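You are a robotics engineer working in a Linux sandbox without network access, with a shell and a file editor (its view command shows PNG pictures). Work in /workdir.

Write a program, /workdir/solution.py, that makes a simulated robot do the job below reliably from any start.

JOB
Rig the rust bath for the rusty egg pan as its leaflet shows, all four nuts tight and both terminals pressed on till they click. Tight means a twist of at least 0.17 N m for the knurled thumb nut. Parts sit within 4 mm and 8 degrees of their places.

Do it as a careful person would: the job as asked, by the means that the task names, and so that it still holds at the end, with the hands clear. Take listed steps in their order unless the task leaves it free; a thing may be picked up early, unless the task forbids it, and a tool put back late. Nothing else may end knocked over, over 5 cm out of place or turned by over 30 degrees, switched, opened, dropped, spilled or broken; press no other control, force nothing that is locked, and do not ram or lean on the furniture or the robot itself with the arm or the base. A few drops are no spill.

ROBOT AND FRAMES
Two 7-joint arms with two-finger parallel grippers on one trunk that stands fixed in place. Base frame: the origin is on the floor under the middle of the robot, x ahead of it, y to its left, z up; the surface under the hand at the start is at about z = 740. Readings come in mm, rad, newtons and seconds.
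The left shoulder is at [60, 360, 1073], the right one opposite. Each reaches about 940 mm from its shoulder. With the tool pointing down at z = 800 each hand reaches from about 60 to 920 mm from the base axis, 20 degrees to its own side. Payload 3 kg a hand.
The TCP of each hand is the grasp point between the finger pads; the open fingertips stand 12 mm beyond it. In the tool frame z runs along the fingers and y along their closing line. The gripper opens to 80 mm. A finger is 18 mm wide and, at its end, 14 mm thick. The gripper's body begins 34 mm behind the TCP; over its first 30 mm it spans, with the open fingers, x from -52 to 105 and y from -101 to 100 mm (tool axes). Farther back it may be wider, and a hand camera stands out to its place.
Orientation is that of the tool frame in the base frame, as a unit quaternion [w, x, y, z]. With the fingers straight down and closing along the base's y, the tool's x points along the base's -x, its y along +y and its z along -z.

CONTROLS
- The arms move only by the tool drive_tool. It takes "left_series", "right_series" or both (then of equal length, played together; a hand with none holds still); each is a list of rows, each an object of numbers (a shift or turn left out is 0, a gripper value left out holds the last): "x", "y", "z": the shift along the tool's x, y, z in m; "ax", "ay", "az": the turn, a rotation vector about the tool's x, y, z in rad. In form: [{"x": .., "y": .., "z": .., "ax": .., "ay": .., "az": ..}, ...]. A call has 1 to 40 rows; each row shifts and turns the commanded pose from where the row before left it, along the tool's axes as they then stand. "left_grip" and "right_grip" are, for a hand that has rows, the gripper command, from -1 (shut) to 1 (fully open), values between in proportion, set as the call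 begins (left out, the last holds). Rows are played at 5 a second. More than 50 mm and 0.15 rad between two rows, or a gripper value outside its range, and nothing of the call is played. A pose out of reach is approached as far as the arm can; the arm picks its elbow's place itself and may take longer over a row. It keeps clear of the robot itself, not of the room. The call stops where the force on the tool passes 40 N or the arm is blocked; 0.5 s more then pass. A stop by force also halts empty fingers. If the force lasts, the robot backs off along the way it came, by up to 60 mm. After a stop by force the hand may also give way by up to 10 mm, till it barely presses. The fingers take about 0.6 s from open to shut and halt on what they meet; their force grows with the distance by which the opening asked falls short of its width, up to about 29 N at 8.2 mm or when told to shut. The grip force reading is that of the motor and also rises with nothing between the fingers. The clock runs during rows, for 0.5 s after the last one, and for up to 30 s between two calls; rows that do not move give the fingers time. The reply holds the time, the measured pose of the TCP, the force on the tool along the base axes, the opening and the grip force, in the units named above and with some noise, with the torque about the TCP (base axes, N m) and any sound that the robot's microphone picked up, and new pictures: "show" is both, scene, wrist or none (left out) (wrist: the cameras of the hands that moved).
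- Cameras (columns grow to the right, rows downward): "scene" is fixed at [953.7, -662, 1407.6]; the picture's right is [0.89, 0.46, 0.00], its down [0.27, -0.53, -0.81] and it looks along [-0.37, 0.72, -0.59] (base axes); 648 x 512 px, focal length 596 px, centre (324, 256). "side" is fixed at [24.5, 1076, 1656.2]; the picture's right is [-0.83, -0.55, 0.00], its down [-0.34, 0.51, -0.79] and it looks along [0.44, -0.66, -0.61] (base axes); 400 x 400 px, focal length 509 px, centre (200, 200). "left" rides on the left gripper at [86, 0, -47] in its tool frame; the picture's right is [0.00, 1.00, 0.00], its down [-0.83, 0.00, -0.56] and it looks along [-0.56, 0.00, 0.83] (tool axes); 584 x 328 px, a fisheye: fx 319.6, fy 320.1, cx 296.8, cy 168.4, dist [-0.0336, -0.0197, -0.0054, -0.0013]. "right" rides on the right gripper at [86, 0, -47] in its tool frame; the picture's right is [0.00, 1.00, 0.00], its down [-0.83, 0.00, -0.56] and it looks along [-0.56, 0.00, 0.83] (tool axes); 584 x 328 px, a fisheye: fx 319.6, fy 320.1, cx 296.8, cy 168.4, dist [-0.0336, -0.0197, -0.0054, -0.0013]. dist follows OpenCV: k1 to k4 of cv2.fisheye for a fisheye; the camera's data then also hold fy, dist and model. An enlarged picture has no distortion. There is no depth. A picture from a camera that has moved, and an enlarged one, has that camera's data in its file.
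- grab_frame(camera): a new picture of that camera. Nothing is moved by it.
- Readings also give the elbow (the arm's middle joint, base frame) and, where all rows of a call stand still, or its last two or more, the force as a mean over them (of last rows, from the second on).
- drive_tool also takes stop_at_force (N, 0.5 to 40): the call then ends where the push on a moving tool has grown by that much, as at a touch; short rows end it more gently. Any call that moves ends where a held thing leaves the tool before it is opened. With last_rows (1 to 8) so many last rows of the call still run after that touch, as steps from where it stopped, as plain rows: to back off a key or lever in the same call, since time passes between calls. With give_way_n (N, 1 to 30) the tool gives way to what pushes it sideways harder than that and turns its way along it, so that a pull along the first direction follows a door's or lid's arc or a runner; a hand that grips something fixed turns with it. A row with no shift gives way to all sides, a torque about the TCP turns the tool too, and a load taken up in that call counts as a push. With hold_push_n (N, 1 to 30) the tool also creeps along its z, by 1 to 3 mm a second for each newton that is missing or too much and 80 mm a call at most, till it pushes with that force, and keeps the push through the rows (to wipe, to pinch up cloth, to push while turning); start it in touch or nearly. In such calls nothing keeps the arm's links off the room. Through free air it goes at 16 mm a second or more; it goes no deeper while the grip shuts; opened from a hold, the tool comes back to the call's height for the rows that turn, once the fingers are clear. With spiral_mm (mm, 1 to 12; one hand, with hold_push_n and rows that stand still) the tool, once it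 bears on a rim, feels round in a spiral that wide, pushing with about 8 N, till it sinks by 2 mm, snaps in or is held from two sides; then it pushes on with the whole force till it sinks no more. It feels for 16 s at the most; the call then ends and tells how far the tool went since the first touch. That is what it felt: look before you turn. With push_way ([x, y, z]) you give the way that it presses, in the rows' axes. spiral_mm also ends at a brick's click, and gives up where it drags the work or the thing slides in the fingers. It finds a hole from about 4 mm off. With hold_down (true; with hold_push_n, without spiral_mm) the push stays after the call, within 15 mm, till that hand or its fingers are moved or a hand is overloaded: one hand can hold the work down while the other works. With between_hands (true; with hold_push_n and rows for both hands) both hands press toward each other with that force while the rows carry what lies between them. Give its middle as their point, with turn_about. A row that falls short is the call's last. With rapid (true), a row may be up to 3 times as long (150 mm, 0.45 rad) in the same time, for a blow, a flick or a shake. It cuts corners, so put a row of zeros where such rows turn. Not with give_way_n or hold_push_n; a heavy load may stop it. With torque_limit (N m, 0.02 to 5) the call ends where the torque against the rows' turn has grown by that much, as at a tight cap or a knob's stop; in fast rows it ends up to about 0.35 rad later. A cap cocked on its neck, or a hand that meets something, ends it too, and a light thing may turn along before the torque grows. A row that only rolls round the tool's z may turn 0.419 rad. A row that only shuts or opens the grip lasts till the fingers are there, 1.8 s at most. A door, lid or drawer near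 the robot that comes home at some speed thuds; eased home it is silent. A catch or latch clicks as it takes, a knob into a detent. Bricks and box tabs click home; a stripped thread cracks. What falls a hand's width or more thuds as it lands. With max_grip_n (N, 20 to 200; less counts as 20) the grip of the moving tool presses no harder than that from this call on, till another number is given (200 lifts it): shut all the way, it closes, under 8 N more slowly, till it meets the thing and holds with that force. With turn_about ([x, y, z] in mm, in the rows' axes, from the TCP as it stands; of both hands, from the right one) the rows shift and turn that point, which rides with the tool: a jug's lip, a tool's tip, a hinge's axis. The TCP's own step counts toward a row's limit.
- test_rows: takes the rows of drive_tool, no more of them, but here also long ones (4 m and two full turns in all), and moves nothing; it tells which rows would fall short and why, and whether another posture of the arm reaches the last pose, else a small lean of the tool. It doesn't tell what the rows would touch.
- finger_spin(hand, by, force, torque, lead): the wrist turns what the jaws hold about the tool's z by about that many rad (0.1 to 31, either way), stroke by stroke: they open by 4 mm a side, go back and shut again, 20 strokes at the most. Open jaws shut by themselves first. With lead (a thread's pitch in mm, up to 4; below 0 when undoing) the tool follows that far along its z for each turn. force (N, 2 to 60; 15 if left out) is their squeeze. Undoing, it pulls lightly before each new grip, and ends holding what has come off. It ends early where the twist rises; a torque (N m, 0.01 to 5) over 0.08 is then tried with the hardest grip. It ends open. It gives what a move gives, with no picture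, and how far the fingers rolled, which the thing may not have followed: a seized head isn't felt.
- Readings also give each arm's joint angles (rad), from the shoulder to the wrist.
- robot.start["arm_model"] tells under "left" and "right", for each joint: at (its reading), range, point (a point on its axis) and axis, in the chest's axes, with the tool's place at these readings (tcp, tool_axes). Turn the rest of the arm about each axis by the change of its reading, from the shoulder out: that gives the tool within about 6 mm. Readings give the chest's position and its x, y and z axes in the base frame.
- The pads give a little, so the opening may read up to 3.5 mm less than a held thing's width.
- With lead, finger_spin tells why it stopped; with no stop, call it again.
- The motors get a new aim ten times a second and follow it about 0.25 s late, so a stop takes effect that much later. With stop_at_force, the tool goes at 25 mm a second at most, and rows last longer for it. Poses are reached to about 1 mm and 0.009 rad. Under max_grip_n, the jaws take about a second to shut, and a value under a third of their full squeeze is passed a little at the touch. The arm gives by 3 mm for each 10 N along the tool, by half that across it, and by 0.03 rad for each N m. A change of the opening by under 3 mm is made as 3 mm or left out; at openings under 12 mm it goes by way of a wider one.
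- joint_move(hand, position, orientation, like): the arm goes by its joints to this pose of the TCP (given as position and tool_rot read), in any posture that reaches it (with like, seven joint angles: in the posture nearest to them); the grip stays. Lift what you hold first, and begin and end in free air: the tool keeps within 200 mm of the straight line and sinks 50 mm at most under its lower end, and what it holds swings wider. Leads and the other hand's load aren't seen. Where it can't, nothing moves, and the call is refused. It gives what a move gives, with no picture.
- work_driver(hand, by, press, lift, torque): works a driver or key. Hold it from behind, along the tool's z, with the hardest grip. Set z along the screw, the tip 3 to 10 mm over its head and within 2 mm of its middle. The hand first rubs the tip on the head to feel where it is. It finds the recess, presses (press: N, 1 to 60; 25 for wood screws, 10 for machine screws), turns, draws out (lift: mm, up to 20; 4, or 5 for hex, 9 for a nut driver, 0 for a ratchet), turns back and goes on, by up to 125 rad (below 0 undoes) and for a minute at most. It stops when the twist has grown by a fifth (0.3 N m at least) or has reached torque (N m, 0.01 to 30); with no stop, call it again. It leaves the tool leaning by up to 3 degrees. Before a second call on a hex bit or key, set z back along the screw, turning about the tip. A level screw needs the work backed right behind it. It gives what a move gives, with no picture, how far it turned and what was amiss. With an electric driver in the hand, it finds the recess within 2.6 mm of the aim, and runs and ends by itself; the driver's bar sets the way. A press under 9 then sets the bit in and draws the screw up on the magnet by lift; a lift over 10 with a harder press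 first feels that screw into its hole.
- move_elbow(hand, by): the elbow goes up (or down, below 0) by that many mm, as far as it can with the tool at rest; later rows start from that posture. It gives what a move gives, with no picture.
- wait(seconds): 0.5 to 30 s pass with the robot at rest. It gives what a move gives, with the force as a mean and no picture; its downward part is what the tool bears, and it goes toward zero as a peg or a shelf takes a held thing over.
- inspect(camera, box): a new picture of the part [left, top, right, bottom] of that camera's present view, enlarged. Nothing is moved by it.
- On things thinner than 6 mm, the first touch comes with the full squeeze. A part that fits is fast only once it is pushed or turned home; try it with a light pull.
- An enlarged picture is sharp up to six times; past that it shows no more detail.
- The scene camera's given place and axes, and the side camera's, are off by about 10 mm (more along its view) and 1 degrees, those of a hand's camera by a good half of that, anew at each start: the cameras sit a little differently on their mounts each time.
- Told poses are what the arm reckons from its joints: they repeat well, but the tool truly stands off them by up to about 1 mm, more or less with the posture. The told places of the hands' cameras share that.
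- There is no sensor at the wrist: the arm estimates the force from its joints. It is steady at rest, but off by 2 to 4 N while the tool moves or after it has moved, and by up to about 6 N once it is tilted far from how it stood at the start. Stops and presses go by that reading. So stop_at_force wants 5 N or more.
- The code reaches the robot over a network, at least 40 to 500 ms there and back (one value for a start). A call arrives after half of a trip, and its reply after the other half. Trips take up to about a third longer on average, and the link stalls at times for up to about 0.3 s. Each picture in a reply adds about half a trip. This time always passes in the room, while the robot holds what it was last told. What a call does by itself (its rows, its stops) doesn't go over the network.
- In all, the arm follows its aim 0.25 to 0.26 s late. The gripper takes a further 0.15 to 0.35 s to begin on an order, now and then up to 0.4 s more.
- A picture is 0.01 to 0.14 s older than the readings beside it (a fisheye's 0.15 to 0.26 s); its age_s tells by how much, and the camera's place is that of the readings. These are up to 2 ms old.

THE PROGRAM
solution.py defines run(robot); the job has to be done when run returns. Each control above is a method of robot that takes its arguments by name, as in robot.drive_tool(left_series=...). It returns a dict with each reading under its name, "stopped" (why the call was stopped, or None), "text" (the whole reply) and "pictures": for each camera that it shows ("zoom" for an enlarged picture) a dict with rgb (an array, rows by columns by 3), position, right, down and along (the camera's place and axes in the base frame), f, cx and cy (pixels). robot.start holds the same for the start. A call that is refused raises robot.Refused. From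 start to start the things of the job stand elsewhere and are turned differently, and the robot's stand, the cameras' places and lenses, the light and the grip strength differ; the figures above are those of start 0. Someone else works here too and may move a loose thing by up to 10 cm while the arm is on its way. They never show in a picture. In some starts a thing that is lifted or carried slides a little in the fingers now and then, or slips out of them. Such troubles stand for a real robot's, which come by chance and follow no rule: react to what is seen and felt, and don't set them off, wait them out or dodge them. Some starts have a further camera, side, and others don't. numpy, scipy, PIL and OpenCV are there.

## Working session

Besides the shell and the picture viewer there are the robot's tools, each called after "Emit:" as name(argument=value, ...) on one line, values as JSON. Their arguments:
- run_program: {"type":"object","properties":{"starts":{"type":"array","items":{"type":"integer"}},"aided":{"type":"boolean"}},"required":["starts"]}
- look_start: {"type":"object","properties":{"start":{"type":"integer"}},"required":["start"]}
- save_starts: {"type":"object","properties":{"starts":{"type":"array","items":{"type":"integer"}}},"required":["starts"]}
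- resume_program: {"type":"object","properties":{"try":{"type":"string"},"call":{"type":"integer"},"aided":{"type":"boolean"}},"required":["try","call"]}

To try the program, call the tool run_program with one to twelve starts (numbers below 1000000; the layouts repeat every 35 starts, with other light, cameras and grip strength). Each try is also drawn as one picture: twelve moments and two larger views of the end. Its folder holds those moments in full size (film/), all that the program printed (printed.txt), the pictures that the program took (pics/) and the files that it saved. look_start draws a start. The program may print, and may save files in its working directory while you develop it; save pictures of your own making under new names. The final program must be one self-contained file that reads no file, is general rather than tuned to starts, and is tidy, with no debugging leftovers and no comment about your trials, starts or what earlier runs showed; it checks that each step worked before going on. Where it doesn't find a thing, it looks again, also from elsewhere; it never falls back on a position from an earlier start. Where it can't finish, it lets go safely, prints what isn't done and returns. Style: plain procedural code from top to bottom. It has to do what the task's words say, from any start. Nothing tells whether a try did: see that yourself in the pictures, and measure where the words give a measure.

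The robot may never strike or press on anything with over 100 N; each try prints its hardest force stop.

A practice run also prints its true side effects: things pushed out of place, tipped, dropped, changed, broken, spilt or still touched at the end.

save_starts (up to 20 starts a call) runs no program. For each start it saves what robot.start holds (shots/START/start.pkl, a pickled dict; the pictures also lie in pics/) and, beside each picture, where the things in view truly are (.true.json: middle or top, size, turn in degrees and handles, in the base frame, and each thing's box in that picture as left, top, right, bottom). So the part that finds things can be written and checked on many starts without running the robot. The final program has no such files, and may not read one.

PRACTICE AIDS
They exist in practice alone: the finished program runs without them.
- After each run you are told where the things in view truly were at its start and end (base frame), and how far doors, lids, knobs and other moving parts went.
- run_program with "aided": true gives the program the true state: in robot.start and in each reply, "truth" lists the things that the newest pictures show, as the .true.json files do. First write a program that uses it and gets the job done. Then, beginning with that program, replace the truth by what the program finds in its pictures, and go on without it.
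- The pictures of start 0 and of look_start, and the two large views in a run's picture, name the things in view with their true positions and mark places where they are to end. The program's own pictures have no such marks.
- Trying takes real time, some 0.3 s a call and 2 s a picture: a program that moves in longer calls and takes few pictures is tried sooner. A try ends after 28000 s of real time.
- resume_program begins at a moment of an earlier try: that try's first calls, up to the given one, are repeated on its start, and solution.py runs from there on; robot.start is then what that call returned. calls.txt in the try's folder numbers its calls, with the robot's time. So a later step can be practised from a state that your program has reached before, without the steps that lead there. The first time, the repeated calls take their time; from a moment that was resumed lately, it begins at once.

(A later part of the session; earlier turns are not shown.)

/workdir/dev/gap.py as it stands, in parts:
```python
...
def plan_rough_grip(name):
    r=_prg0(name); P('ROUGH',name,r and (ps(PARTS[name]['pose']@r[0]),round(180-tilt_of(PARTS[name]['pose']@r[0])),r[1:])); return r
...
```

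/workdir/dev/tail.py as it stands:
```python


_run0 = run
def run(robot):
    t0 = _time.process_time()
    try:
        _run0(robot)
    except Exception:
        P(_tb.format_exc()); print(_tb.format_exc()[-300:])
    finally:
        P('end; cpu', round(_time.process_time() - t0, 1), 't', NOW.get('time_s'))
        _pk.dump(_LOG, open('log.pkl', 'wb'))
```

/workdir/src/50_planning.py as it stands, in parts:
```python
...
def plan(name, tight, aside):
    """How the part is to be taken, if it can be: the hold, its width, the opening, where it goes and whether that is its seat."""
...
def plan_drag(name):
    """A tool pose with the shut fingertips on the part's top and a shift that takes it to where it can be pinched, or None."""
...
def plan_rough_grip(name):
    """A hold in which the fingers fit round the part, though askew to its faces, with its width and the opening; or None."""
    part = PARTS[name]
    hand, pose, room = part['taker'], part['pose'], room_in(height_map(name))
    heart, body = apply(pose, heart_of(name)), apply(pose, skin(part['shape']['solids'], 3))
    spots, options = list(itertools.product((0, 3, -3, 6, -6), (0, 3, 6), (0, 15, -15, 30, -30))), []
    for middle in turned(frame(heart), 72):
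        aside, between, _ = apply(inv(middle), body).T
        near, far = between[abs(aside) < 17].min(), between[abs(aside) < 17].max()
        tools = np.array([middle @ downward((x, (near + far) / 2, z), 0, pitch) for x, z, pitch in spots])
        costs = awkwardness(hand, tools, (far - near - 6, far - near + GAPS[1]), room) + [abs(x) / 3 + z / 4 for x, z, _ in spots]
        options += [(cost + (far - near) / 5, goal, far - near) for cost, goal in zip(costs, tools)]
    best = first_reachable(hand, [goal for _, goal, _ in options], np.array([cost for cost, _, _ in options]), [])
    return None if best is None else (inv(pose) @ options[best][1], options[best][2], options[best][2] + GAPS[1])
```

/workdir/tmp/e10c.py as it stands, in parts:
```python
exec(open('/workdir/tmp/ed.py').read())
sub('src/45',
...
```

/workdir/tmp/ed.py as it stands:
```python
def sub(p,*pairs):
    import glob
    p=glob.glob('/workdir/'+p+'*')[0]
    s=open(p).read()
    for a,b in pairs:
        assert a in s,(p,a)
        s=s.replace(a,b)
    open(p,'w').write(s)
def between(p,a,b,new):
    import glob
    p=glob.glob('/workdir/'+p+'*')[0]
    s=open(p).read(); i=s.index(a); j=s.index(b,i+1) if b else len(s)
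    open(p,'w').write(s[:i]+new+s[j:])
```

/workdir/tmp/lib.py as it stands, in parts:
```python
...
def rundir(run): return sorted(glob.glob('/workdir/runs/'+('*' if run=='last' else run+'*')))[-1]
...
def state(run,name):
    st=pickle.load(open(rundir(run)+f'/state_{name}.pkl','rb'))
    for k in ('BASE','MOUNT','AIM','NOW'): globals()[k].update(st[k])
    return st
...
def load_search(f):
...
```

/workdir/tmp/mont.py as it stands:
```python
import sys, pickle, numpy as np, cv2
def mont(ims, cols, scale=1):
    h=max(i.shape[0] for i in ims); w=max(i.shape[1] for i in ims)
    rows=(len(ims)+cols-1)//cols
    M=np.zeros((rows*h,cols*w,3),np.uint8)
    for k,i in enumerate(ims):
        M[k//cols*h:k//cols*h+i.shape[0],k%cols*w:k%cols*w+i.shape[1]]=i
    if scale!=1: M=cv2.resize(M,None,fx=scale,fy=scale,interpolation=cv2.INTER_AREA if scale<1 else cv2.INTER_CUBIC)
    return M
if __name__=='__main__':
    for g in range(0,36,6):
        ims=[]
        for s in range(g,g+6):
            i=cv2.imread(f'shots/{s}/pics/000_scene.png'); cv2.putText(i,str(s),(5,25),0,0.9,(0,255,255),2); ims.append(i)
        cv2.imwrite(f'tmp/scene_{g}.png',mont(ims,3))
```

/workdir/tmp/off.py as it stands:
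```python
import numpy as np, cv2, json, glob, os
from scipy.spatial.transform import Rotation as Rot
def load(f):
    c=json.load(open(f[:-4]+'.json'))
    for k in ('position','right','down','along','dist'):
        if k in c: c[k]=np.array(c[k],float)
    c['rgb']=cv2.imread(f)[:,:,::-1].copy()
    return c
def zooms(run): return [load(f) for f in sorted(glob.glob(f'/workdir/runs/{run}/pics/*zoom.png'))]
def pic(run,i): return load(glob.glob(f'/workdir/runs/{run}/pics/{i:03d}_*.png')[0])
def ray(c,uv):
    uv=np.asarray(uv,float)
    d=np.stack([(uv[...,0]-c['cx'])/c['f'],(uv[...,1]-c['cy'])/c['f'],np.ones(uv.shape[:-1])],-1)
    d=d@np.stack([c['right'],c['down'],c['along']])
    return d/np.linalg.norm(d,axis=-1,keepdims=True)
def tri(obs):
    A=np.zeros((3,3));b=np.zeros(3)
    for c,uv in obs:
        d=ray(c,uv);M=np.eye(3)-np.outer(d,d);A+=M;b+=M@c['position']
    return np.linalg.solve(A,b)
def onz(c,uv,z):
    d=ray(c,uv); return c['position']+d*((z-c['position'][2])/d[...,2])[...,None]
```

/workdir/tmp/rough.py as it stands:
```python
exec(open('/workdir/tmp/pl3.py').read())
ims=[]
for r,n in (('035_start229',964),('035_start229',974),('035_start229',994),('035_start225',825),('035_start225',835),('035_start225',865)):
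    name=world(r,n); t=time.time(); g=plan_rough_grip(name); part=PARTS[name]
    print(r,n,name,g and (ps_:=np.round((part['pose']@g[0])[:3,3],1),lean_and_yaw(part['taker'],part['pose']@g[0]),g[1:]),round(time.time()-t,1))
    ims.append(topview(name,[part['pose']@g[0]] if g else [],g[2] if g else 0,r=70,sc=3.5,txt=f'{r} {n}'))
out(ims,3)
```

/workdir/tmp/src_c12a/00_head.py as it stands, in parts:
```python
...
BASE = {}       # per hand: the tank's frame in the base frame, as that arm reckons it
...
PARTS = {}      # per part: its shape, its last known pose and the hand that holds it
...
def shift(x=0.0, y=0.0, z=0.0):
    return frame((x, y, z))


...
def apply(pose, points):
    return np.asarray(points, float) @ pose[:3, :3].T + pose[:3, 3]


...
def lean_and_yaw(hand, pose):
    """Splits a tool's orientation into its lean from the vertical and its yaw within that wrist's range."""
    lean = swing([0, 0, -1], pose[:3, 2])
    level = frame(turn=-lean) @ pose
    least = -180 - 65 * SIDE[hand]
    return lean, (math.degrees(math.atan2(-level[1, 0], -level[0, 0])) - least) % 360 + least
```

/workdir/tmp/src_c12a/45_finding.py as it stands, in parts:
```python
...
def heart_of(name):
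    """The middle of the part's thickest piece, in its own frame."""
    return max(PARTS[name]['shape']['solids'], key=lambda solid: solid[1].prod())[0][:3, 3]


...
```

```bash
cd /workdir; for s in 200 201 202 203 204 205 225 229; do echo "== $s"; grep -v "CAL\|regauge\|grasp:\|sightings\|let go\|NO PLAN" runs/036_start$s/log.txt | cut -c1-170; done | head -190
```

```text
== 200
[52] search: black cap cover=0.76 q=0.71 heart=[-114.4  -53.4    7.8] axis=[-0.02 -1.    0.  ] from=[-113.  -54.   12.]
[54] PLAN black cap right size 22.6 [ -48. -354.    8.] pick [-121.5  -53.2   15.9] [  1.5 160.2  -0.3] lean 20 20 8.5s
[60] EDGE black cap [-122.   -53.5   60.8] [  1.4 160.2  -0.3]
[62] NO GAP POSE
[67]   > drive_tool stopped in row 11 (right hand): touch
[77] search: nut 1 cover=0.89 q=0.96 heart=[  99.4 -328.2   10. ] axis=[ 0. -0.  1.] from=[  98. -328.   10.]
[79] PLAN nut 1 right size 25.6 [ -50. -300.    0.] pick [  99.4 -328.2   17.5] [-179.7  -11.1   -0. ] lean 0 0 3.1s
[91] DROPPED nut 1 [ -69.8 -432.8    8.2] [ 0.1 -0.3 97.4]
[93] --- advance nut 1 ASIDE t 215.4
[101] search: nut 1 cover=0.77 q=0.87 heart=[ -70.4 -434.     0.6] axis=[-0.02 -0.38  0.93] from=[ -70. -433.   -0.]
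[103] PLAN nut 1 right size 25.6 [ -50. -300.    0.] pick [ -70.7 -434.3    8.1] [-128.2  121.6   -0.6] lean 3 20 2.4s
[116]   > drive_tool stopped in row 4 (right hand): touch
[126] search: nut 1 cover=0.93 q=0.89 heart=[ -50.  -299.7   10.4] axis=[ 0. -0.  1.] from=[ -50. -300.   11.]
[126] FREED nut 1 0 [ -50. -300.   10.]
[132] search: red cap cover=0.74 q=0.86 heart=[ 102.1 -258.3   10.3] axis=[ 0. -0.  1.] from=[ 100. -257.   10.]
[132] SKIP red cap
[138] search: nut 2 cover=0.82 q=0.91 heart=[   2.3 -267.4   10.5] axis=[0. 0. 1.] from=[   2. -268.   10.]
[138] SKIP nut 2
[140] end; cpu 157.6 t 341.5
== 201
[51] search: black cap cover=0.80 q=0.86 heart=[  92.8 -178.     8.7] axis=[-0.31  0.95  0.  ] from=[  94. -177.    8.]
[51] SKIP black cap
[57] search: nut 1 cover=0.85 q=0.86 heart=[  72.2 -278.7   10.3] axis=[-0. -0.  1.] from=[  70. -279.    9.]
[57] SKIP nut 1
[65] search: red cap cover=0.87 q=0.88 heart=[-104.1 -191.4   10.6] axis=[ 0. -0.  1.] from=[-104. -192.   10.]
[67] PLAN red cap right size 19 [ -50. -230.    0.] pick [-104.1 -191.4   15.4] [-112.9  140.2    0. ] lean 0 0 4.8s
[72] EDGE red cap [-104.5 -191.5   60.5] [ 112.9 -140.1   -0. ]
[74] SLID red cap [-0. -0.  0.] [ 0.  11.9 -0. ]
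[74] NO GAP POSE
[78]   > drive_tool stopped in row 11 (right hand): touch
[87] search: nut 2 cover=0.93 q=0.65 heart=[ -59.7 -303.8   10.6] axis=[-0.  0.  1.] from=[ -59. -304.    5.]
[89] PLAN nut 2 right size 25.6 [ -50. -230.    0.] pick [ -59.7 -303.8   18.1] [-20.3 178.9  -0. ] lean 0 0 3.4s
[100] DROPPED nut 2 [ -40.  -433.5    8.1] [-0.2  0.1 88.1]
[102] --- advance nut 2 ASIDE t 287.9
[111] search: nut 2 cover=0.69 q=0.91 heart=[ -39.9 -433.4   -1.5] axis=[-0.  0.  1.] from=[ -40. -433.   -0.]
[116] PLAN nut 2 right size 25.6 [ -50. -300.    0.] pick [ -39.9 -433.4    6. ] [-131.7  122.7   -0. ] lean 0 0 3.3s
[122]   > drive_tool stopped in row 4 (right hand): the held thing left the tool; the commanded pose is now the measured one
[122] TROUBLE the nut 2 slipped out of the fingers
[124] --- advance nut 2 ASIDE t 336.7
[133] search: nut 2 cover=0.87 q=0.92 heart=[ -36.5 -406.9   10.7] axis=[-0.  0.  1.] from=[ -40. -434.   -2.]
[142] search: nut 2 cover=0.89 q=0.79 heart=[ -36.5 -406.7   10.8] axis=[-0. -0.  1.] from=[ -36. -407.   11.]
[144] PLAN nut 2 right size 25.6 [ -50. -300.    0.] pick [ -36.5 -406.7   18.3] [-95.  152.9  -0. ] lean 0 0 3.9s
[148]   > drive_tool stopped in row 8 (right hand): touch
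[148] TROUBLE the right hand was stopped on its way
[150] --- advance nut 2 ASIDE t 402.1
[156] search: nut 2 cover=0.87 q=0.85 heart=[ -36.7 -406.6   10.5] axis=[-0. -0.  1.] from=[ -36. -407.   11.]
[158] PLAN nut 2 right size 25.6 [ -50. -300.    0.] pick [ -36.7 -406.6   18. ] [119.3 134.8   0. ] lean 0 0 3.7s
[165] SLID nut 2 [0.2 0.1 0.1] [-0.  -6.1 -0. ]
[172]   > drive_tool stopped in row 4 (right hand): touch
[181] search: nut 2 cover=0.94 q=0.94 heart=[ -51.6 -300.5   11. ] axis=[-0.  0.  1.] from=[ -50. -300.   11.]
[181] FREED nut 2 2 [ -52. -300.   11.]
[183] end; cpu 153.4 t 465.5
== 202
[51] search: black cap cover=0.81 q=0.90 heart=[  86.5 -217.1    8.8] axis=[ 0.82 -0.58 -0.  ] from=[  88. -217.    8.]
[51] SKIP black cap
[58] search: nut 1 cover=0.75 q=0.94 heart=[  85.  -416.1   10. ] axis=[ 0. -0.  1.] from=[  86. -417.    5.]
[60] PLAN nut 1 right size 25.6 [ -50. -365.    0.] pick [  85.  -416.1   17.5] [-104.4  146.6    0. ] lean 0 0 3.6s
[63] SETUP TROUBLE the nut 1 is no longer where it was
[73] search: red cap cover=0.85 q=0.85 heart=[ 178.8 -335.    10. ] axis=[ 0. -0.  1.] from=[ 179. -334.   11.]
[75] PLAN red cap right size 19 [ -50. -365.    0.] pick [ 180.1 -335.1   18.1] [  -6.  -169.9   -0.5] lean 10 10 3.8s
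[82] NO GAP POSE
[86]   > drive_tool stopped in row 11 (right hand): touch
[95] search: nut 2 cover=0.94 q=0.82 heart=[ -85.1 -238.6   10.3] axis=[-0. -0.  1.] from=[ -85. -239.    5.]
[97] PLAN nut 2 right size 25.6 [ -50. -365.    0.] pick [ -85.1 -238.6   17.8] [-73.  164.5   0. ] lean 0 0 3.0s
[104] NO GAP POSE
[108]   > drive_tool stopped in row 11 (right hand): touch
[111] end; cpu 131.3 t 244.4
== 203
[53] search: black cap cover=0.86 q=0.93 heart=[ 214.7 -304.6    8.2] axis=[-0.35  0.94  0.  ] from=[ 216. -305.    8.]
[55] PLAN black cap right size 22.6 [ -44. -290.    8.] pick [ 218.5 -303.2   15.7] [177.   32.3  -0.8] lean 0 0 7.2s
[59] SETUP TROUBLE the black cap is no longer where it was
[67] search: nut 1 cover=0.87 q=0.85 heart=[  -2.4 -205.1   10.2] axis=[-0. -0.  1.] from=[  -1. -206.    9.]
[67] SKIP nut 1
[75] search: red cap cover=0.68 q=0.89 heart=[  83.  -344.8   10.2] axis=[ 0. -0.  1.] from=[  82. -345.   10.]
[77] PLAN red cap right size 19 [ -50. -230.    0.] pick [  90.  -343.    24.1] [175.6  22.3 -21.2] lean 14 14 9.4s
[91] DROPPED red cap [ -39.9 -433.3    8.2] [  -0.5   -0.  -105.7]
[93] --- advance red cap ASIDE t 281.5
[105] search: red cap cover=0.89 q=0.92 heart=[ -39.1 -432.4   -1.7] axis=[-0. -0.  1.] from=[ -40. -433.    0.]
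[109] PLAN red cap right size 19 [ -50. -300.    0.] pick [ -39.2 -435.1    7.2] [ 118.8 -125.    10.4] lean 10 10 3.1s
[123]   > drive_tool stopped in row 4 (right hand): touch
[132] search: red cap cover=0.85 q=0.89 heart=[ -50.2 -299.8   10.1] axis=[-0. -0.  1.] from=[ -50. -299.   10.]
[132] FREED red cap 0 [ -50. -300.   10.]
[140] search: nut 2 cover=0.70 q=0.74 heart=[-129.1 -243.8   -0.2] axis=[ 1.    0.03 -0.  ] from=[-129. -242.    1.]
[142] PLAN nut 2 right size 25.6 [ -40. -230.   13.] pick [-133.1 -243.9    3.8] [-180.    -2.4    0. ] lean 0 0 7.0s
[147] EDGE nut 2 [-132.9 -243.7   25.8] [-180.    -2.6    0. ] [-107.9 -243.7   48.8] [-180.    -2.6    0. ]
[149] NO GAP POSE
[153]   > drive_tool stopped in row 11 (right hand): touch
[157] end; cpu 138.2 t 431.1
== 204
[53] search: black cap cover=0.87 q=0.77 heart=[ -20.1 -371.6    8.5] axis=[-0.84 -0.54  0.  ] from=[ -21. -371.   13.]
[58] PLAN black cap right size 26.2 [ -41. -293.    8.] pick [ -25.4 -375.1   17.6] [-47.6 163.7   5. ] lean 10 10 7.6s
[69] DROPPED black cap [ 133.9 -444.3   16.9] [-56.  -76.8 -56.4]
[71] --- advance black cap ASIDE t 183.5
[80] search: black cap cover=0.62 q=0.77 heart=[ 126.5 -434.2   -3.3] axis=[-0.15  0.99  0.  ] from=[ 130. -434.   -1.]
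[80] DRAG black cap None
[80] ROUGH black cap None
[80] TROUBLE the fingers cannot get at the black cap
[82] --- advance black cap ASIDE t 227.2
[90] search: black cap cover=0.60 q=0.76 heart=[ 126.5 -434.7   -3.7] axis=[-0.15  0.99  0.  ] from=[ 126. -434.   -3.]
[90] DRAG black cap None
[90] ROUGH black cap None
[90] TROUBLE the fingers cannot get at the black cap
[92] --- advance black cap ASIDE t 270.2
[100] search: black cap cover=0.61 q=0.83 heart=[ 126.3 -434.3   -3.5] axis=[-0.14  0.99 -0.  ] from=[ 126. -435.   -4.]
[100] DRAG black cap None
[100] ROUGH black cap None
[100] TROUBLE the fingers cannot get at the black cap
[102] --- advance black cap ASIDE t 313.0
[110] search: black cap cover=0.60 q=0.81 heart=[ 126.4 -434.5   -4.1] axis=[-0.15  0.99  0.  ] from=[ 126. -434.   -4.]
[110] DRAG black cap None
[110] ROUGH black cap None
[110] TROUBLE the fingers cannot get at the black cap
[112] STUCK black cap
[119] search: nut 1 cover=0.92 q=0.87 heart=[-32.4 159.4  11.1] axis=[ 0. -0.  1.] from=[-32. 158.   9.]
[121] PLAN nut 1 left size 25.6 [ -50. -300.    0.] pick [-32.4 161.9  18.1] [115.6 117.1 -20.4] lean 20 20 4.0s
[121] SKIP nut 1
[129] search: red cap cover=0.74 q=0.76 heart=[  79.9 -211.1   11.2] axis=[ 0. -0.  1.] from=[  79. -210.   11.]
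[129] SKIP red cap
[135] search: nut 2 cover=0.76 q=0.65 heart=[  79.4 -271.8   10.6] axis=[-0.  0.  1.] from=[  79. -273.    5.]
[135] SKIP nut 2
[136] end; cpu 225.1 t 475.7
== 205
[11]   > drive_tool right hand out of reach, approached as far as the arm can: row 16 (row 16: the arm is stretched; short by 33.0 mm and 0.017 rad)
[57] search: black cap cover=0.80 q=0.83 heart=[  50.8 -403.1    7.9] axis=[ 0.27 -0.96 -0.  ] from=[  53. -402.   12.]
[59] PLAN black cap right size 26.2 [ -39. -230.    8.] pick [  52.  -407.1   17.3] [-132.6  101.    23.9] lean 20 20 9.3s
[70] DROPPED black cap [ -70.2 -421.5   16.6] [ 70.  -68.8  69.3]
[72] --- advance black cap ASIDE t 175.0
[80] search: black cap cover=0.69 q=0.83 heart=[ -70.3 -432.9   -4. ] axis=[-0.08 -1.    0.  ] from=[ -70. -433.   -1.]
[82] PLAN black cap right size 26.2 [ -39. -230.    8.] pick [ -70.4 -433.6    3.5] [-122.1  131.9   -0.5] lean 0 0 9.2s
[89] SLID black cap [ 0.   0.  -0.1] [ 0.  -5.9 -0. ]
[95]   > drive_tool stopped in row 4 (right hand): touch
[104] search: black cap cover=0.88 q=0.88 heart=[ -48.9 -230.1    7.8] axis=[-1.    0.01 -0.  ] from=[ -50. -230.   10.]
[104] FREED black cap 0 [ -49. -230.    8.]
[110] search: nut 1 cover=0.94 q=0.87 heart=[ -50.6 -155.3   10.3] axis=[ 0. -0.  1.] from=[ -49. -154.    5.]
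[112] PLAN nut 1 right size 25.6 [ -50. -365.    0.] pick [ -55.6 -160.4   18.3] [-62.8 148.5  11.1] lean 20 20 3.3s
[125] DROPPED nut 1 [ -40.1 -433.     8. ] [  -0.5   -0.5 -103.8]
[127] --- advance nut 1 ASIDE t 293.1
[137] search: nut 1 cover=0.83 q=0.88 heart=[ -37.6 -433.9    0.3] axis=[ 0.08 -0.37  0.92] from=[ -40. -433.   -0.]
[139] PLAN nut 1 right size 25.6 [ -50. -300.    0.] pick [ -37.  -434.2    7.7] [ 126.6 -125.3   -7.1] lean 5 20 2.8s
[149] SLID nut 1 [0.8 0.  0. ] [ 0. -6.  0.]
[152]   > drive_tool stopped in row 5 (right hand): touch
[163] search: nut 1 cover=0.94 q=0.92 heart=[ -48.8 -300.2   10.1] axis=[-0. -0.  1.] from=[ -50. -300.   11.]
[163] FREED nut 1 0 [ -49. -300.   10.]
[173] search: red cap cover=0.91 q=0.84 heart=[ 133.1 -433.3   -2.9] axis=[ 0.03 -1.   -0.  ] from=[ 133. -433.   -2.]
[173] SKIP red cap
[179] search: nut 2 cover=0.88 q=0.88 heart=[  -3.5 -216.2   10.3] axis=[-0. -0.  1.] from=[  -1. -216.    5.]
[181] PLAN nut 2 right size 25.6 [ -50. -365.    0.] pick [ -10.4 -217.7   19. ] [-157.7  -17.3  -73.2] lean 50 50 7.3s
[190] NO GAP POSE
[197]   > drive_tool stopped in row 10 (right hand): touch
[201] end; cpu 131.7 t 478.0
== 225
[55] search: black cap cover=0.86 q=0.80 heart=[ -14.1 -384.9    9.2] axis=[-0.22  0.98  0.  ] from=[ -15. -383.   12.]
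[57] PLAN black cap right size 22.6 [ -48. -354.    8.] pick [ -14.1 -385.    16.7] [-178.9  -19.5   -0.9] lean 1 0 8.8s
[69] DROPPED black cap [ -81.2 -432.4   16.4] [ 1.5 90.2 -2.1]
[71] --- advance black cap ASIDE t 154.5
[80] search: black cap cover=0.54 q=0.37 heart=[ -71.3 -432.1    2.4] axis=[-0.09  0.32 -0.94] from=[ -70. -433.   -2.]
[114] search: black cap cover=0.59 q=0.47 heart=[ -69.7 -430.8    1.9] axis=[ 0.18  0.15 -0.97] from=[ -71. -430.    8.]
[114] DRAG black cap None
[115] ROUGH black cap ('[ -69.7 -433.8    1.9] [-127.3  127.3    0. ]', 0, (np.float64(30.910824801190458), np.float64(36.91082480119046)))
[125]   > drive_tool stopped in row 11 (right hand): touch
[133] search: black cap cover=0.88 q=0.79 heart=[ -48.3 -362.6    8. ] axis=[ 0.86 -0.5  -0.  ] from=[ -49. -365.   13.]
[133] FREED black cap 0 [ -48. -363.    8.]
[141] search: nut 1 cover=0.84 q=0.97 heart=[ -26.2 -267.5   10.9] axis=[-0.  0.  1.] from=[ -26. -267.    5.]
[143] PLAN nut 1 right size 25.6 [ -50. -230.    0.] pick [ -27.5 -267.9   18.3] [-23.4 168.5   2. ] lean 10 10 3.9s
[150] NO GAP POSE
[154]   > drive_tool stopped in row 10 (right hand): touch
[164] search: red cap cover=0.78 q=0.88 heart=[ 168.2 -323.4    9.7] axis=[-0. -0.  1.] from=[ 167. -323.   10.]
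[166] PLAN red cap right size 19 [ -50. -300.    0.] pick [ 170.7 -323.6   17.5] [  -4.9 -159.9   -0.9] lean 20 20 2.6s
[178] DROPPED red cap [ 169.9 -432.9    8.2] [  0.5  -0.1 101.8]
[180] --- advance red cap ASIDE t 391.3
[188] search: red cap cover=0.83 q=0.92 heart=[ 171.2 -431.4   -1.6] axis=[ 0. -0.  1.] from=[ 170. -433.    0.]
[188] DRAG red cap None
[188] ROUGH red cap None
[188] TROUBLE the fingers cannot get at the red cap
[190] --- advance red cap ASIDE t 423.5
[198] search: red cap cover=0.84 q=0.87 heart=[ 171.2 -431.5   -1.4] axis=[ 0. -0.  1.] from=[ 171. -431.   -2.]
[198] DRAG red cap None
[198] ROUGH red cap None
[198] TROUBLE the fingers cannot get at the red cap
[200] --- advance red cap ASIDE t 456.5
[208] search: red cap cover=0.83 q=0.91 heart=[ 171.2 -431.2   -1.7] axis=[ 0. -0.  1.] from=[ 171. -431.   -1.]
[208] DRAG red cap None
[208] ROUGH red cap None
[208] TROUBLE the fingers cannot get at the red cap
[210] --- advance red cap ASIDE t 489.1
[218] search: red cap cover=0.84 q=0.86 heart=[ 171.  -431.2   -1.6] axis=[-0. -0.  1.] from=[ 171. -431.   -2.]
[218] DRAG red cap None
[218] ROUGH red cap None
[218] TROUBLE the fingers cannot get at the red cap
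```

```bash
cd /workdir; cat > tmp/rough2.py <<'E'
exec(open('/workdir/tmp/pl3.py').read())
def world2(run,n):
    state('035_start225','bridge'); d,vs=load_search(rundir(run)+f'/search_{int(n):04d}.pkl'); PARTS[d['name']]['pose']=d['result']; PARTS[d['name']]['taker']='right'
    for k,p in PARTS.items():
        if not p['small'] and not p['done']: p.update(done=True,pose=p['seat'])
    return d['name']
for r,n in (('036_start204',80),('036_start225',188),('036_start205',173)):
    name=world2(r,n); part=PARTS[name]
    a=plan(name,False,False) or plan(name,True,False)
    g=plan_rough_grip(name)
    print(r,n,name,'plan',a and (a[1],a[4]),'drag',bool(plan_drag(name)),'rough',g and (np.round((part['pose']@g[0])[:3,3],1),lean_and_yaw(part['taker'],part['pose']@g[0]),g[1:]))
E
python3 tmp/rough2.py; sed -n 1,200p runs/036_start225/log.txt | grep -n "\[8[0-9]\]\|\[11[0-9]\]\|\[12[0-9]\]" | cut -c1-200; ls runs/036_start225/*.jpg | head -30
```

```text
036_start204 80 black cap plan None drag False rough None
036_start225 188 red cap plan None drag False rough None
036_start205 173 red cap plan None drag False rough None
14:[80] search: black cap cover=0.54 q=0.37 heart=[ -71.3 -432.1    2.4] axis=[-0.09  0.32 -0.94] from=[ -70. -433.   -2.]
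19:[114] search: black cap cover=0.59 q=0.47 heart=[ -69.7 -430.8    1.9] axis=[ 0.18  0.15 -0.97] from=[ -71. -430.    8.]
20:[114] NO PLAN black cap False
21:[114] NO PLAN black cap True
22:[114] DRAG black cap None
23:[115] ROUGH black cap ('[ -69.7 -433.8    1.9] [-127.3  127.3    0. ]', 0, (np.float64(30.910824801190458), np.float64(36.91082480119046)))
24:[118] grasp: black cap q=0.30 [ -72.  -432.6   12.8] [-112.9  122.3   -1.4] d=[-0.2 -0.1 -0. ] [ 0. -0. -0.]
25:[125]   > drive_tool stopped in row 11 (right hand): touch
26:[125] let go black cap [ -52.1 -365.2   24.1] [-77.4 147.6  -6.3] lean 0 w 23.0 F [-0.6, -0.8, 0.1]
runs/036_start225/ov_0055_001_0.jpg
runs/036_start225/ov_0055_001_1.jpg
runs/036_start225/ov_0080_002_0.jpg
runs/036_start225/ov_0080_002_1.jpg
runs/036_start225/ov_0114_003_0.jpg
runs/036_start225/ov_0114_003_1.jpg
runs/036_start225/ov_0118_004_0.jpg
runs/036_start225/ov_0133_005_0.jpg
runs/036_start225/ov_0133_005_1.jpg
runs/036_start225/ov_0141_006_0.jpg
runs/036_start225/ov_0141_006_1.jpg
runs/036_start225/ov_0164_007_0.jpg
runs/036_start225/ov_0164_007_1.jpg
runs/036_start225/ov_0188_008_0.jpg
runs/036_start225/ov_0188_008_1.jpg
runs/036_start225/ov_0198_009_0.jpg
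runs/036_start225/ov_0198_009_1.jpg
runs/036_start225/ov_0208_010_0.jpg
runs/036_start225/ov_0208_010_1.jpg
runs/036_start225/ov_0218_011_0.jpg
runs/036_start225/ov_0218_011_1.jpg
runs/036_start225/ov_0229_012_0.jpg
runs/036_start225/ov_0229_012_1.jpg
runs/036_start225/ov_0252_013_0.jpg
runs/036_start225/ov_0252_013_1.jpg
runs/036_start225/ov_0277_014_0.jpg
runs/036_start225/ov_0277_014_1.jpg
```

```bash
cd /workdir; grep -n "sightings" runs/036_start205/log.txt | cut -c1-200; grep -h "sightings" runs/03[25]_*/log.txt | grep -o "\[ *-\?[0-9]*\. *-4[2-4][0-9]\. *-\?[0-9]*\.\]" | sort | uniq -c | head -30; cat runs/033_start205/printed.txt; grep -n "search:" runs/0[23]*/log.txt | grep -v "^runs/036\|^runs/035\|^runs/029" | grep "heart=\[ *-\?[0-9.]* *-4[2-4][0-9]" | cut -c1-170
```

```text
4:[49] sightings black cap [  53. -402.   12.] [ 316. -345.   20.]
5:[49] sightings thermometer [ 204. -320.   10.] [  50. -403.   10.]
6:[49] sightings nut 1 [ -49. -154.    5.] [  -1. -216.    5.] [ 178. -224.    5.] [  98. -286.    5.]
7:[49] sightings red cap [ 133. -433.   -2.]
      1 [  -6. -438.    2.]
      1 [  -7. -440.   -0.]
      1 [  -9. -437.    2.]
      1 [  61. -430.    2.]
      1 [  81. -434.   -1.]
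      1 [  98. -436.    1.]
      1 [ -11. -438.   -3.]
      1 [ -12. -436.   -1.]
      1 [ -64. -436.   -0.]
      1 [ 175. -431.    7.]
      1 [ 175. -433.    1.]
The rust bath is rigged.
runs/024_start40/log.txt:180:[462] search: nut 4 cover=0.79 q=0.82 heart=[ -68.4 -435.5    0.6] axis=[ 0. -1.  0.] from=[ -69. -435.   -0.]
runs/024_start43/log.txt:498:[676] search: red cap cover=0.56 q=0.58 heart=[  73.5 -434.8    0.1] axis=[ 0.1   0.37 -0.92] from=[  69. -436.    4.]
runs/024_start43/log.txt:511:[690] search: red cap cover=0.78 q=1.00 heart=[  74.  -437.7   -2.4] axis=[-0.  1. -0.] from=[  73. -435.    0.]
runs/025_start41/log.txt:79:[253] search: thermometer cover=0.51 q=0.80 heart=[  80.3 -433.2   -5. ] axis=[ 0.  0. -1.] from=[  81. -434.   -2.]
runs/026_start53/log.txt:208:[550] search: nut 4 cover=0.58 q=0.96 heart=[  96.1 -437.2    0. ] axis=[-0.07  1.    0.  ] from=[  95. -436.    1.]
runs/026_start53/log.txt:215:[567] search: nut 4 cover=0.57 q=0.97 heart=[  95.9 -437.2    0. ] axis=[-0.07  1.   -0.  ] from=[  96. -437.    0.]
runs/026_start55/log.txt:243:[627] search: black cap cover=0.54 q=0.38 heart=[  -6.9 -435.7    2.2] axis=[ 0.41  0.01 -0.91] from=[   3. -432.   14.]
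runs/026_start55/log.txt:244:[636] search: black cap cover=0.56 q=0.59 heart=[  -7.8 -433.6    0.6] axis=[-0.09  1.    0.  ] from=[  -7. -436.    2.]
runs/026_start55/log.txt:250:[653] search: black cap cover=0.53 q=0.33 heart=[  -9.4 -435.1    2.5] axis=[-0.37  0.01 -0.93] from=[  -8. -434.    1.]
runs/026_start55/log.txt:253:[687] search: black cap cover=0.57 q=0.37 heart=[  -8.6 -433.4   -1.2] axis=[-0.  0. -1.] from=[  -0. -435.    9.]
runs/026_start55/log.txt:256:[721] search: black cap cover=0.44 q=0.33 heart=[  -9.3 -432.9    0.6] axis=[ 0.91 -0.41  0.  ] from=[  -2. -435.    9.]
runs/026_start55/log.txt:265:[777] search: black cap cover=0.41 q=0.53 heart=[  -5.7 -431.    -3.5] axis=[ 0.01 -1.    0.09] from=[  -2. -436.   12.]
runs/026_start55/log.txt:266:[786] search: black cap cover=0.50 q=0.38 heart=[  -6.8 -436.8    3.7] axis=[-0.36 -0.15  0.92] from=[  -6. -431.   -4.]
runs/026_start55/log.txt:269:[820] search: black cap cover=0.39 q=0.29 heart=[  -6.  -431.8    1.3] axis=[ 0.84 -0.54  0.  ] from=[  -1. -435.   10.]
runs/026_start55/log.txt:278:[872] search: black cap cover=0.46 q=0.30 heart=[  -9.5 -435.1    9. ] axis=[-0. -0.  1.] from=[  -2. -435.    8.]
runs/026_start55/log.txt:281:[906] search: black cap cover=0.55 q=0.37 heart=[  -9.2 -433.6   -1.3] axis=[-0.  0. -1.] from=[  -2. -436.    9.]
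runs/026_start55/log.txt:291:[967] search: black cap cover=0.53 q=0.32 heart=[  -8.9 -435.4    1.8] axis=[ 0.39  0.02 -0.92] from=[  -4. -432.   14.]
runs/026_start55/log.txt:294:[1000] search: black cap cover=0.54 q=0.32 heart=[  -8.3 -434.     1.4] axis=[-0.37 -0.06 -0.93] from=[  -5. -432.   14.]
runs/026_start58/log.txt:191:[524] search: nut 3 cover=0.48 q=0.97 heart=[ 108.6 -435.4    0.1] axis=[0.05 1.   0.  ] from=[ 109. -434.    2.]
runs/027_start90/log.txt:277:[660] search: black cap cover=0.58 q=0.39 heart=[  -8.2 -434.9    3.8] axis=[-0.7  -0.   -0.71] from=[ -11. -438.   -0.]
runs/027_start90/log.txt:280:[696] search: black cap cover=0.55 q=0.92 heart=[  -9.3 -438.8   -1. ] axis=[ 0. -0.  1.] from=[  -9. -436.   -3.]
runs/031_start100/log.txt:244:[667] search: red cap cover=0.88 q=0.64 heart=[ 133.  -432.1   -3.2] axis=[-0.08  0.99  0.12] from=[ 133. -434.   -3.]
runs/031_start78/log.txt:238:[649] search: red cap cover=0.93 q=0.88 heart=[  75.9 -437.1   -2.8] axis=[ 0.01 -1.    0.  ] from=[  75. -437.   -3.]
runs/031_start88/log.txt:193:[535] search: nut 4 cover=0.72 q=0.79 heart=[  96.8 -437.    -0.3] axis=[ 0.07 -1.   -0.  ] from=[  93. -435.    4.]
runs/032_start111/log.txt:73:[243] search: thermometer cover=0.59 q=0.82 heart=[  80.9 -433.2   -4.9] axis=[-0.  0. -1.] from=[  81. -434.   -1.]
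```

```bash
cd /workdir; sed -n 240,275p runs/031_start100/log.txt | cut -c1-200; cat runs/031_start100/printed.txt; grep -n "def load_search" -A12 tmp/lib.py
```

```text
[655] let go black cap [  2.4  -0.  174.2] [-0.2 -0.3  0. ] lean 1 w 16.3 F [-1.6, -6.5, 27.9]
[659] fasten: black cap q=0.92 [  0.6   0.4 173.8] [-0.5 -0.   0.2] d=[ 0.6  0.4 -0.2] [-0.5 -0.   0.2] [-0.3 -0.1 -0.2] [0. 0. 0.]
[659] === checkpoint blackcap t 1906.0
[659] --- advance red cap t 1906.0
[667] search: red cap cover=0.88 q=0.64 heart=[ 133.  -432.1   -3.2] axis=[-0.08  0.99  0.12] from=[ 133. -434.   -3.]
[667] NO PLAN red cap False
[669] PLAN red cap right size 19 [  27. -329.   39.] pick [ 132.9 -432.9    6.4] [ 120.7 -111.4   23.9] lean 22 28 10.6s
[672] grasp: red cap q=0.59 [ 134.2 -442.6   -4.4] [-67.8  61.6  75.4] d=[ 0.3 -0.4 -0. ] [-0.   0.  -0.1]
[676] regauge: red cap q=0.42 [ 133.8 -443.2   40.7] [-67.6  61.7  75.3] d=[ 0.6 -0.   0.1] [ 0.  -0.2  0. ]
[676] SLID red cap [-0.8 -0.  -0.9] [ 0.  11.7  0. ]
[679] regauge: red cap q=0.61 [  27.  -329.6   46.4] [-31.5  85.8  31.5] d=[ 0.1 -0.1  0.2] [0. 0. 0.]
[682]   > drive_tool stopped in row 5 (right hand): touch
[682] let go red cap [  27.4 -329.2   40.1] [-31.2  86.   31.2] lean 17 w 17.8 F [0.5, 0.8, 4.4]
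[684] --- advance red cap t 1975.2
[690] search: red cap cover=0.56 q=0.79 heart=[  36.3 -321.5   39.4] axis=[-0.78 -0.63  0.  ] from=[  35. -323.   40.]
[692] PLAN red cap right size 19 [ 140. -336.   72.] pick [  31.8 -325.1   48. ] [-50.2 142.6  13.5] lean 30 60 3.7s
[695] grasp: red cap q=0.81 [  44.8 -315.    39.3] [ 30.2 -86.3  30.1] d=[ 0.5  0.1 -0. ] [-0.   0.  -0.3]
[699] regauge: red cap q=0.85 [  44.7 -315.4   84.2] [ 30.3 -86.3  30.1] d=[-0.1 -0.  -0.2] [ 0.  -0.1 -0. ]
[703] regauge: red cap q=0.89 [ 139.4 -334.4   79.3] [ -0.2  -0.3 130.2] d=[-0.1 -0.3 -0.2] [ 0. -0. -0.]
[706] let go red cap [ 140.  -335.3   70.9] [  0.1   0.  130.2] lean 60 w 17.6 F [3.0, -2.9, 7.2]
[708] --- advance red cap t 2023.8
[715] refined: red cap q=0.87 [ 140.1 -335.1   71.5] [ -0.2  -0.5 130.1] d=[ 0.1 -0.2  0.6] [-0.5  0.1 -0. ]
[715] refined: red cap q=0.87 [ 140.  -335.2   71.5] [  0.   -0.  130.1] d=[ 0.   0.1 -0. ] [-0.  0. -0.]
[717] PLAN red cap right size 19 seat pick [ 140.  -335.2   89.5] [-103.4  147.3    0. ] lean 0 0 0.3s
[719] grasp: red cap q=0.83 [ 139.8 -334.8   71.5] [ 0.   0.  70.1] d=[-0.2  0.4  0. ] [0. 0. 0.]
[723] regauge: red cap q=0.91 [ 140.  -334.7  116.5] [ 0.2 -0.4 69.9] d=[-0.  -0.   0.1] [-0.  -0.3  0. ]
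[725] gauge: red cap q=0.86 [-58.9  -0.2 189.4] [-0.  -0.1 60.4] d=[-0.  0. -0.] [-0. -0. -0.] [-0.6  0.3  0.3] [ 0.  0. -0.]
[725] refit: terminal link q=0.66 [-57.5   0.3 148.9] [-0.2  0.1  0.3] d=[ 0.4 -0.   0. ] [-0.   0.   0.3] [-0.6  0.3  0.3] [ 0.  0. -0.]
[728]   > drive_tool stopped in row 4 (right hand): touch
[729] gauge: red cap q=0.65 [-57.1   0.8 159.6] [ 0.6 -1.1 59.9] d=[ 0.1  0.  -0. ] [-0.  -1.2 -0. ] [-0.2  0.  -0. ] [ 0.  0. -0.]
[730]   > drive_tool heard: snap
[730] let go red cap [-56.1   1.8 154.2] [ 0.8 -1.7 59.9] lean 0 w 18.0 F [-2.7, -2.6, 27.5]
[734] fasten: red cap q=0.79 [-57.3   0.8 154.8] [ 0.1  0.4 60. ] d=[ 1.  -0.2  0.3] [0.3 0.3 0. ] [-0.2  0.2  0. ] [ 0.  0. -0.]
[734] === checkpoint redcap t 2070.1
[738] check_rig: thermometer q=0.79 [ -0.1 -59.3  64. ] [-0.   0.6 50. ] d=[0.1 0.3 0.1] [ 0.1  0.  -0. ] [ 0.2 -0.1 -0. ] [0. 0. 0.] [-0.1  0.3  0. ] [0. 0. 0.]
[738] check_rig: short link 1 q=0.60 [  1.2  91.1 145.7] [ 0.4 -0.3 89.9] d=[ 0.2 -0.6  0.1] [ 0.   0.1 -0. ] [ 0.2 -0.1 -0. ] [0. 0. 0.] [-0.1  0.3  0. ] [0. 0. 0.]
The rust bath is rigged.
79:def load_search(f):
80-    d=pickle.load(open(f,'rb')); lay_out_kit()
81-    for n,(p,dn) in d['poses'].items():
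82-        if n in PARTS: PARTS[n].update(pose=p,done=dn)
83-    vs=[]
84-    for v in d['views']:
85-        rgb=cv2.imdecode(v['rgb'],1); vs.append(dict(v,rgb=rgb,smooth=cv2.GaussianBlur(np.sqrt(rgb.astype(np.float32)/255+0.01),(0,0),1.0)))
86-    return d,vs
```

```bash
cd /workdir; cat > tmp/rough3.py <<'E'
exec(open('/workdir/tmp/pl3.py').read())
def world2(run,n,org):
    state('035_start225','bridge'); d,vs=load_search(rundir(run)+f'/search_{int(n):04d}.pkl'); PARTS[d['name']]['pose']=d['result']; PARTS[d['name']]['taker']='right'
    for h in BASE: BASE[h]=shift(*org,752)
    for k,p in PARTS.items():
        if k!=d['name'] and not p['done']: p.update(done=True,pose=p['seat'])
    return d['name']
for r,n,org in (('036_start205',173,(560,205)),('031_start100',667,(560,205)),('036_start204',80,(560,55)),('036_start225',188,(460,155))):
  for k in range(2):
    name=world2(r,n,org); part=PARTS[name]
    a=plan(name,False,False) or plan(name,True,False)
    g=plan_rough_grip(name)
    print(r,n,name,np.round(apply(part['pose'],heart_of(name)),1),'plan',a and (a[1],a[4],np.round((part['pose']@a[0])[:3,3],1),lean_and_yaw('right',part['pose']@a[0])),'drag',bool(plan_drag(name)),'rough',g and (np.round((part['pose']@g[0])[:3,3],1),lean_and_yaw(part['taker'],part['pose']@g[0]),g[1:]),flush=True)
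E
python3 tmp/rough3.py
```

```text
036_start205 173 red cap [ 133.1 -433.3   -2.9] plan None drag False rough None
036_start205 173 red cap [ 133.1 -433.3   -2.9] plan (19, False, array([ 131.2, -430.4,    7.6]), (array([-0.27, -0.18,  0.  ]), 90.41510156193345)) drag False rough None
031_start100 667 red cap [ 133.  -432.1   -3.2] plan (19, False, array([ 132.8, -431.4,    6.4]), (array([-0.33, -0.04,  0.  ]), 94.59172265025998)) drag False rough None
031_start100 667 red cap [ 133.  -432.1   -3.2] plan (19, False, array([ 132.9, -432. ,    5.4]), (array([-0.4 , -0.05,  0.  ]), 94.56062749501407)) drag False rough None
036_start204 80 black cap [ 126.5 -434.2   -3.3] plan None drag False rough None
036_start204 80 black cap [ 126.5 -434.2   -3.3] plan None drag False rough None
036_start225 188 red cap [ 171.2 -431.4   -1.6] plan (19, False, array([ 170.9, -429.8,   13.6]), (array([-0.39, -0.06,  0.  ]), 98.34203894996534)) drag False rough None
036_start225 188 red cap [ 171.2 -431.4   -1.6] plan (19, False, array([ 171.2, -428.7,   15. ]), (array([-0.58,  0.02,  0.  ]), 88.34203894996986)) drag False rough None
```

```bash
cd /workdir; python3 - <<'E'
exec(open('/workdir/tmp/ed.py').read())
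sub('src/50',("list(itertools.product((0, 3, -3, 6, -6), (0, 3, 6), (0, 15, -15, 30, -30))), []","list(itertools.product((0, 3, -3, 6, -6), (0, 4, 7, 9.5, 12), (0, 12, -12, 22, -22, 32, -32))), []"),
 ("[abs(x) / 3 + z / 4 for x, z, _ in spots]","[abs(x) / 3 + (z / 5) ** 2 for x, z, _ in spots]"))
E
sed -i 's/for k in range(2):/for k in range(1):/; s/a=plan(name,False,False) or plan(name,True,False)/a=None/' tmp/rough3.py; python3 tmp/rough3.py; python3 tmp/rough.py
```

```text
036_start205 173 red cap [ 133.1 -433.3   -2.9] plan None drag False rough None
031_start100 667 red cap [ 133.  -432.1   -3.2] plan None drag False rough (array([ 133. , -432.1,    6.3]), (array([-0.38, -0.03,  0.  ]), 95.00000000000097), (np.float64(18.90698300657347), np.float64(24.90698300657347)))
036_start204 80 black cap [ 126.5 -434.2   -3.3] plan None drag False rough (array([ 126.2, -431.2,    6.2]), (array([-0.38, -0.03,  0.  ]), 95.00000000000097), (np.float64(27.769671079447548), np.float64(33.76967107944755)))
036_start225 188 red cap [ 171.2 -431.4   -1.6] plan None drag False rough (array([ 170.9, -428.4,   10.4]), (array([-0.38, -0.03,  0.  ]), 95.00000000000097), (np.float64(18.99994045165765), np.float64(24.99994045165765)))
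035_start229 964 black cap (array([ 174.2, -429.5,    8.7]), (array([-0.56,  0.  ,  0.  ]), 90.0), (np.float64(35.07170091579724), np.float64(41.07170091579724))) 2.3
035_start229 974 black cap (array([ 173.3, -430.5,    7.6]), (array([-0.56,  0.  ,  0.  ]), 90.0), (np.float64(33.42419047999633), np.float64(39.42419047999633))) 2.2
035_start229 994 black cap (array([ 174.1, -428.2,   11.2]), (array([-0.56,  0.  ,  0.  ]), 90.0), (np.float64(34.23703306729345), np.float64(40.23703306729345))) 2.2
035_start225 825 nut 4 (array([ -63.5, -433.6,    3.6]), (array([ 0., -0.,  0.]), 90.0), (np.float64(28.03975276069253), np.float64(34.03975276069253))) 2.1
035_start225 835 nut 4 (array([ -62.7, -433.5,    4.2]), (array([0., 0., 0.]), 90.0), (np.float64(28.037446242465194), np.float64(34.037446242465194))) 2.1
035_start225 865 nut 4 (array([ -62.9, -433.4,    4.5]), (array([0., 0., 0.]), 90.0), (np.float64(28.03648332173981), np.float64(34.03648332173981))) 2.1
```

```bash
cd /workdir; grep -n "force\|stopped" runs/035_start238/log.txt | grep -v "touch$" | cut -c1-260 | head; grep -h "  > drive_tool" runs/035_*/log.txt | grep -v "touch$\|heard: snap$\|heard: thud$\|left the tool" | cut -c1-200 | head -40
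```

```text
155:[429]   > finger_spin fingers rolled: 4.625 | strokes: 4 | stopped: the twist at the wrist rose to the torque asked for
169:[457]   > finger_spin fingers rolled: 4.451 | strokes: 4 | stopped: the twist at the wrist rose to the torque asked for
196:[549]   > finger_spin fingers rolled: 5.934 | strokes: 4 | stopped: the twist at the wrist rose to the torque asked for
226:[623]   > finger_spin fingers rolled: 4.782 | strokes: 4 | stopped: the twist at the wrist rose to the torque asked for
266:[722]   > drive_tool heard: snap | stopped in row 11 (right hand): the force on the tool passed its limit at 42 N (the readings are from after the stop); the commanded pose is now the measured one
[439]   > drive_tool heard: thud, thud
[498]   > drive_tool left hand out of reach, approached as far as the arm can: row 19 (row 19: the arm would meet the robot's body; short by 17.0 mm and 0.07 rad)
[722]   > drive_tool heard: snap | stopped in row 11 (right hand): the force on the tool passed its limit at 42 N (the readings are from after the stop); the commanded pose is now the measured one
```

```bash
cd /workdir; ./build.py final; awk 'length>140{print FILENAME": "FNR": "length}' solution.py; wc -l solution.py; python3 -m pyflakes solution.py 2>&1 | head; grep -n "open(\|pickle\|DEV\|truth" solution.py; grep -n "def plan_rough_grip" -A18 solution.py; cp solution.py tmp/solution_final_037.py; python3 -c "print([(s,s%35) for s in range(300,340)])"
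```

```text
1835 solution.py
python3.13: No module named pyflakes
1244:def plan_rough_grip(name):
1245-    """A hold in which the fingers fit round the part, though askew to its faces, with its width and the opening; or None."""
1246-    part = PARTS[name]
1247-    hand, pose, room = part['taker'], part['pose'], room_in(height_map(name))
1248-    heart, body = apply(pose, heart_of(name)), apply(pose, skin(part['shape']['solids'], 3))
1249-    spots, options = list(itertools.product((0, 3, -3, 6, -6), (0, 4, 7, 9.5, 12), (0, 12, -12, 22, -22, 32, -32))), []
1250-    for middle in turned(frame(heart), 72):
1251-        aside, between, _ = apply(inv(middle), body).T
1252-        near, far = between[abs(aside) < 17].min(), between[abs(aside) < 17].max()
1253-        tools = np.array([middle @ downward((x, (near + far) / 2, z), 0, pitch) for x, z, pitch in spots])
1254-        costs = awkwardness(hand, tools, (far - near - 6, far - near + GAPS[1]), room) + [abs(x) / 3 + (z / 5) ** 2 for x, z, _ in spots]
1255-        options += [(cost + (far - near) / 5, goal, far - near) for cost, goal in zip(costs, tools)]
1256-    best = first_reachable(hand, [goal for _, goal, _ in options], np.array([cost for cost, _, _ in options]), [])
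1257-    return None if best is None else (inv(pose) @ options[best][1], options[best][2], options[best][2] + GAPS[1])
1258-
1259-
1260-# ---------------------------------------------------------------- looking for the parts
1261-
1262-def middle_and_size(name, pose):
[(300, 20), (301, 21), (302, 22), (303, 23), (304, 24), (305, 25), (306, 26), (307, 27), (308, 28), (309, 29), (310, 30), (311, 31), (312, 32), (313, 33), (314, 34), (315, 0), (316, 1), (317, 2), (318, 3), (319, 4), (320, 5), (321, 6), (322, 7), (323, 8), (324, 9), (325, 10), (326, 11), (327, 12), (328, 13), (329, 14), (330, 15), (331, 16), (332, 17), (333, 18), (334, 19), (335, 20), (336, 21), (337, 22), (338, 23), (339, 24)]
```

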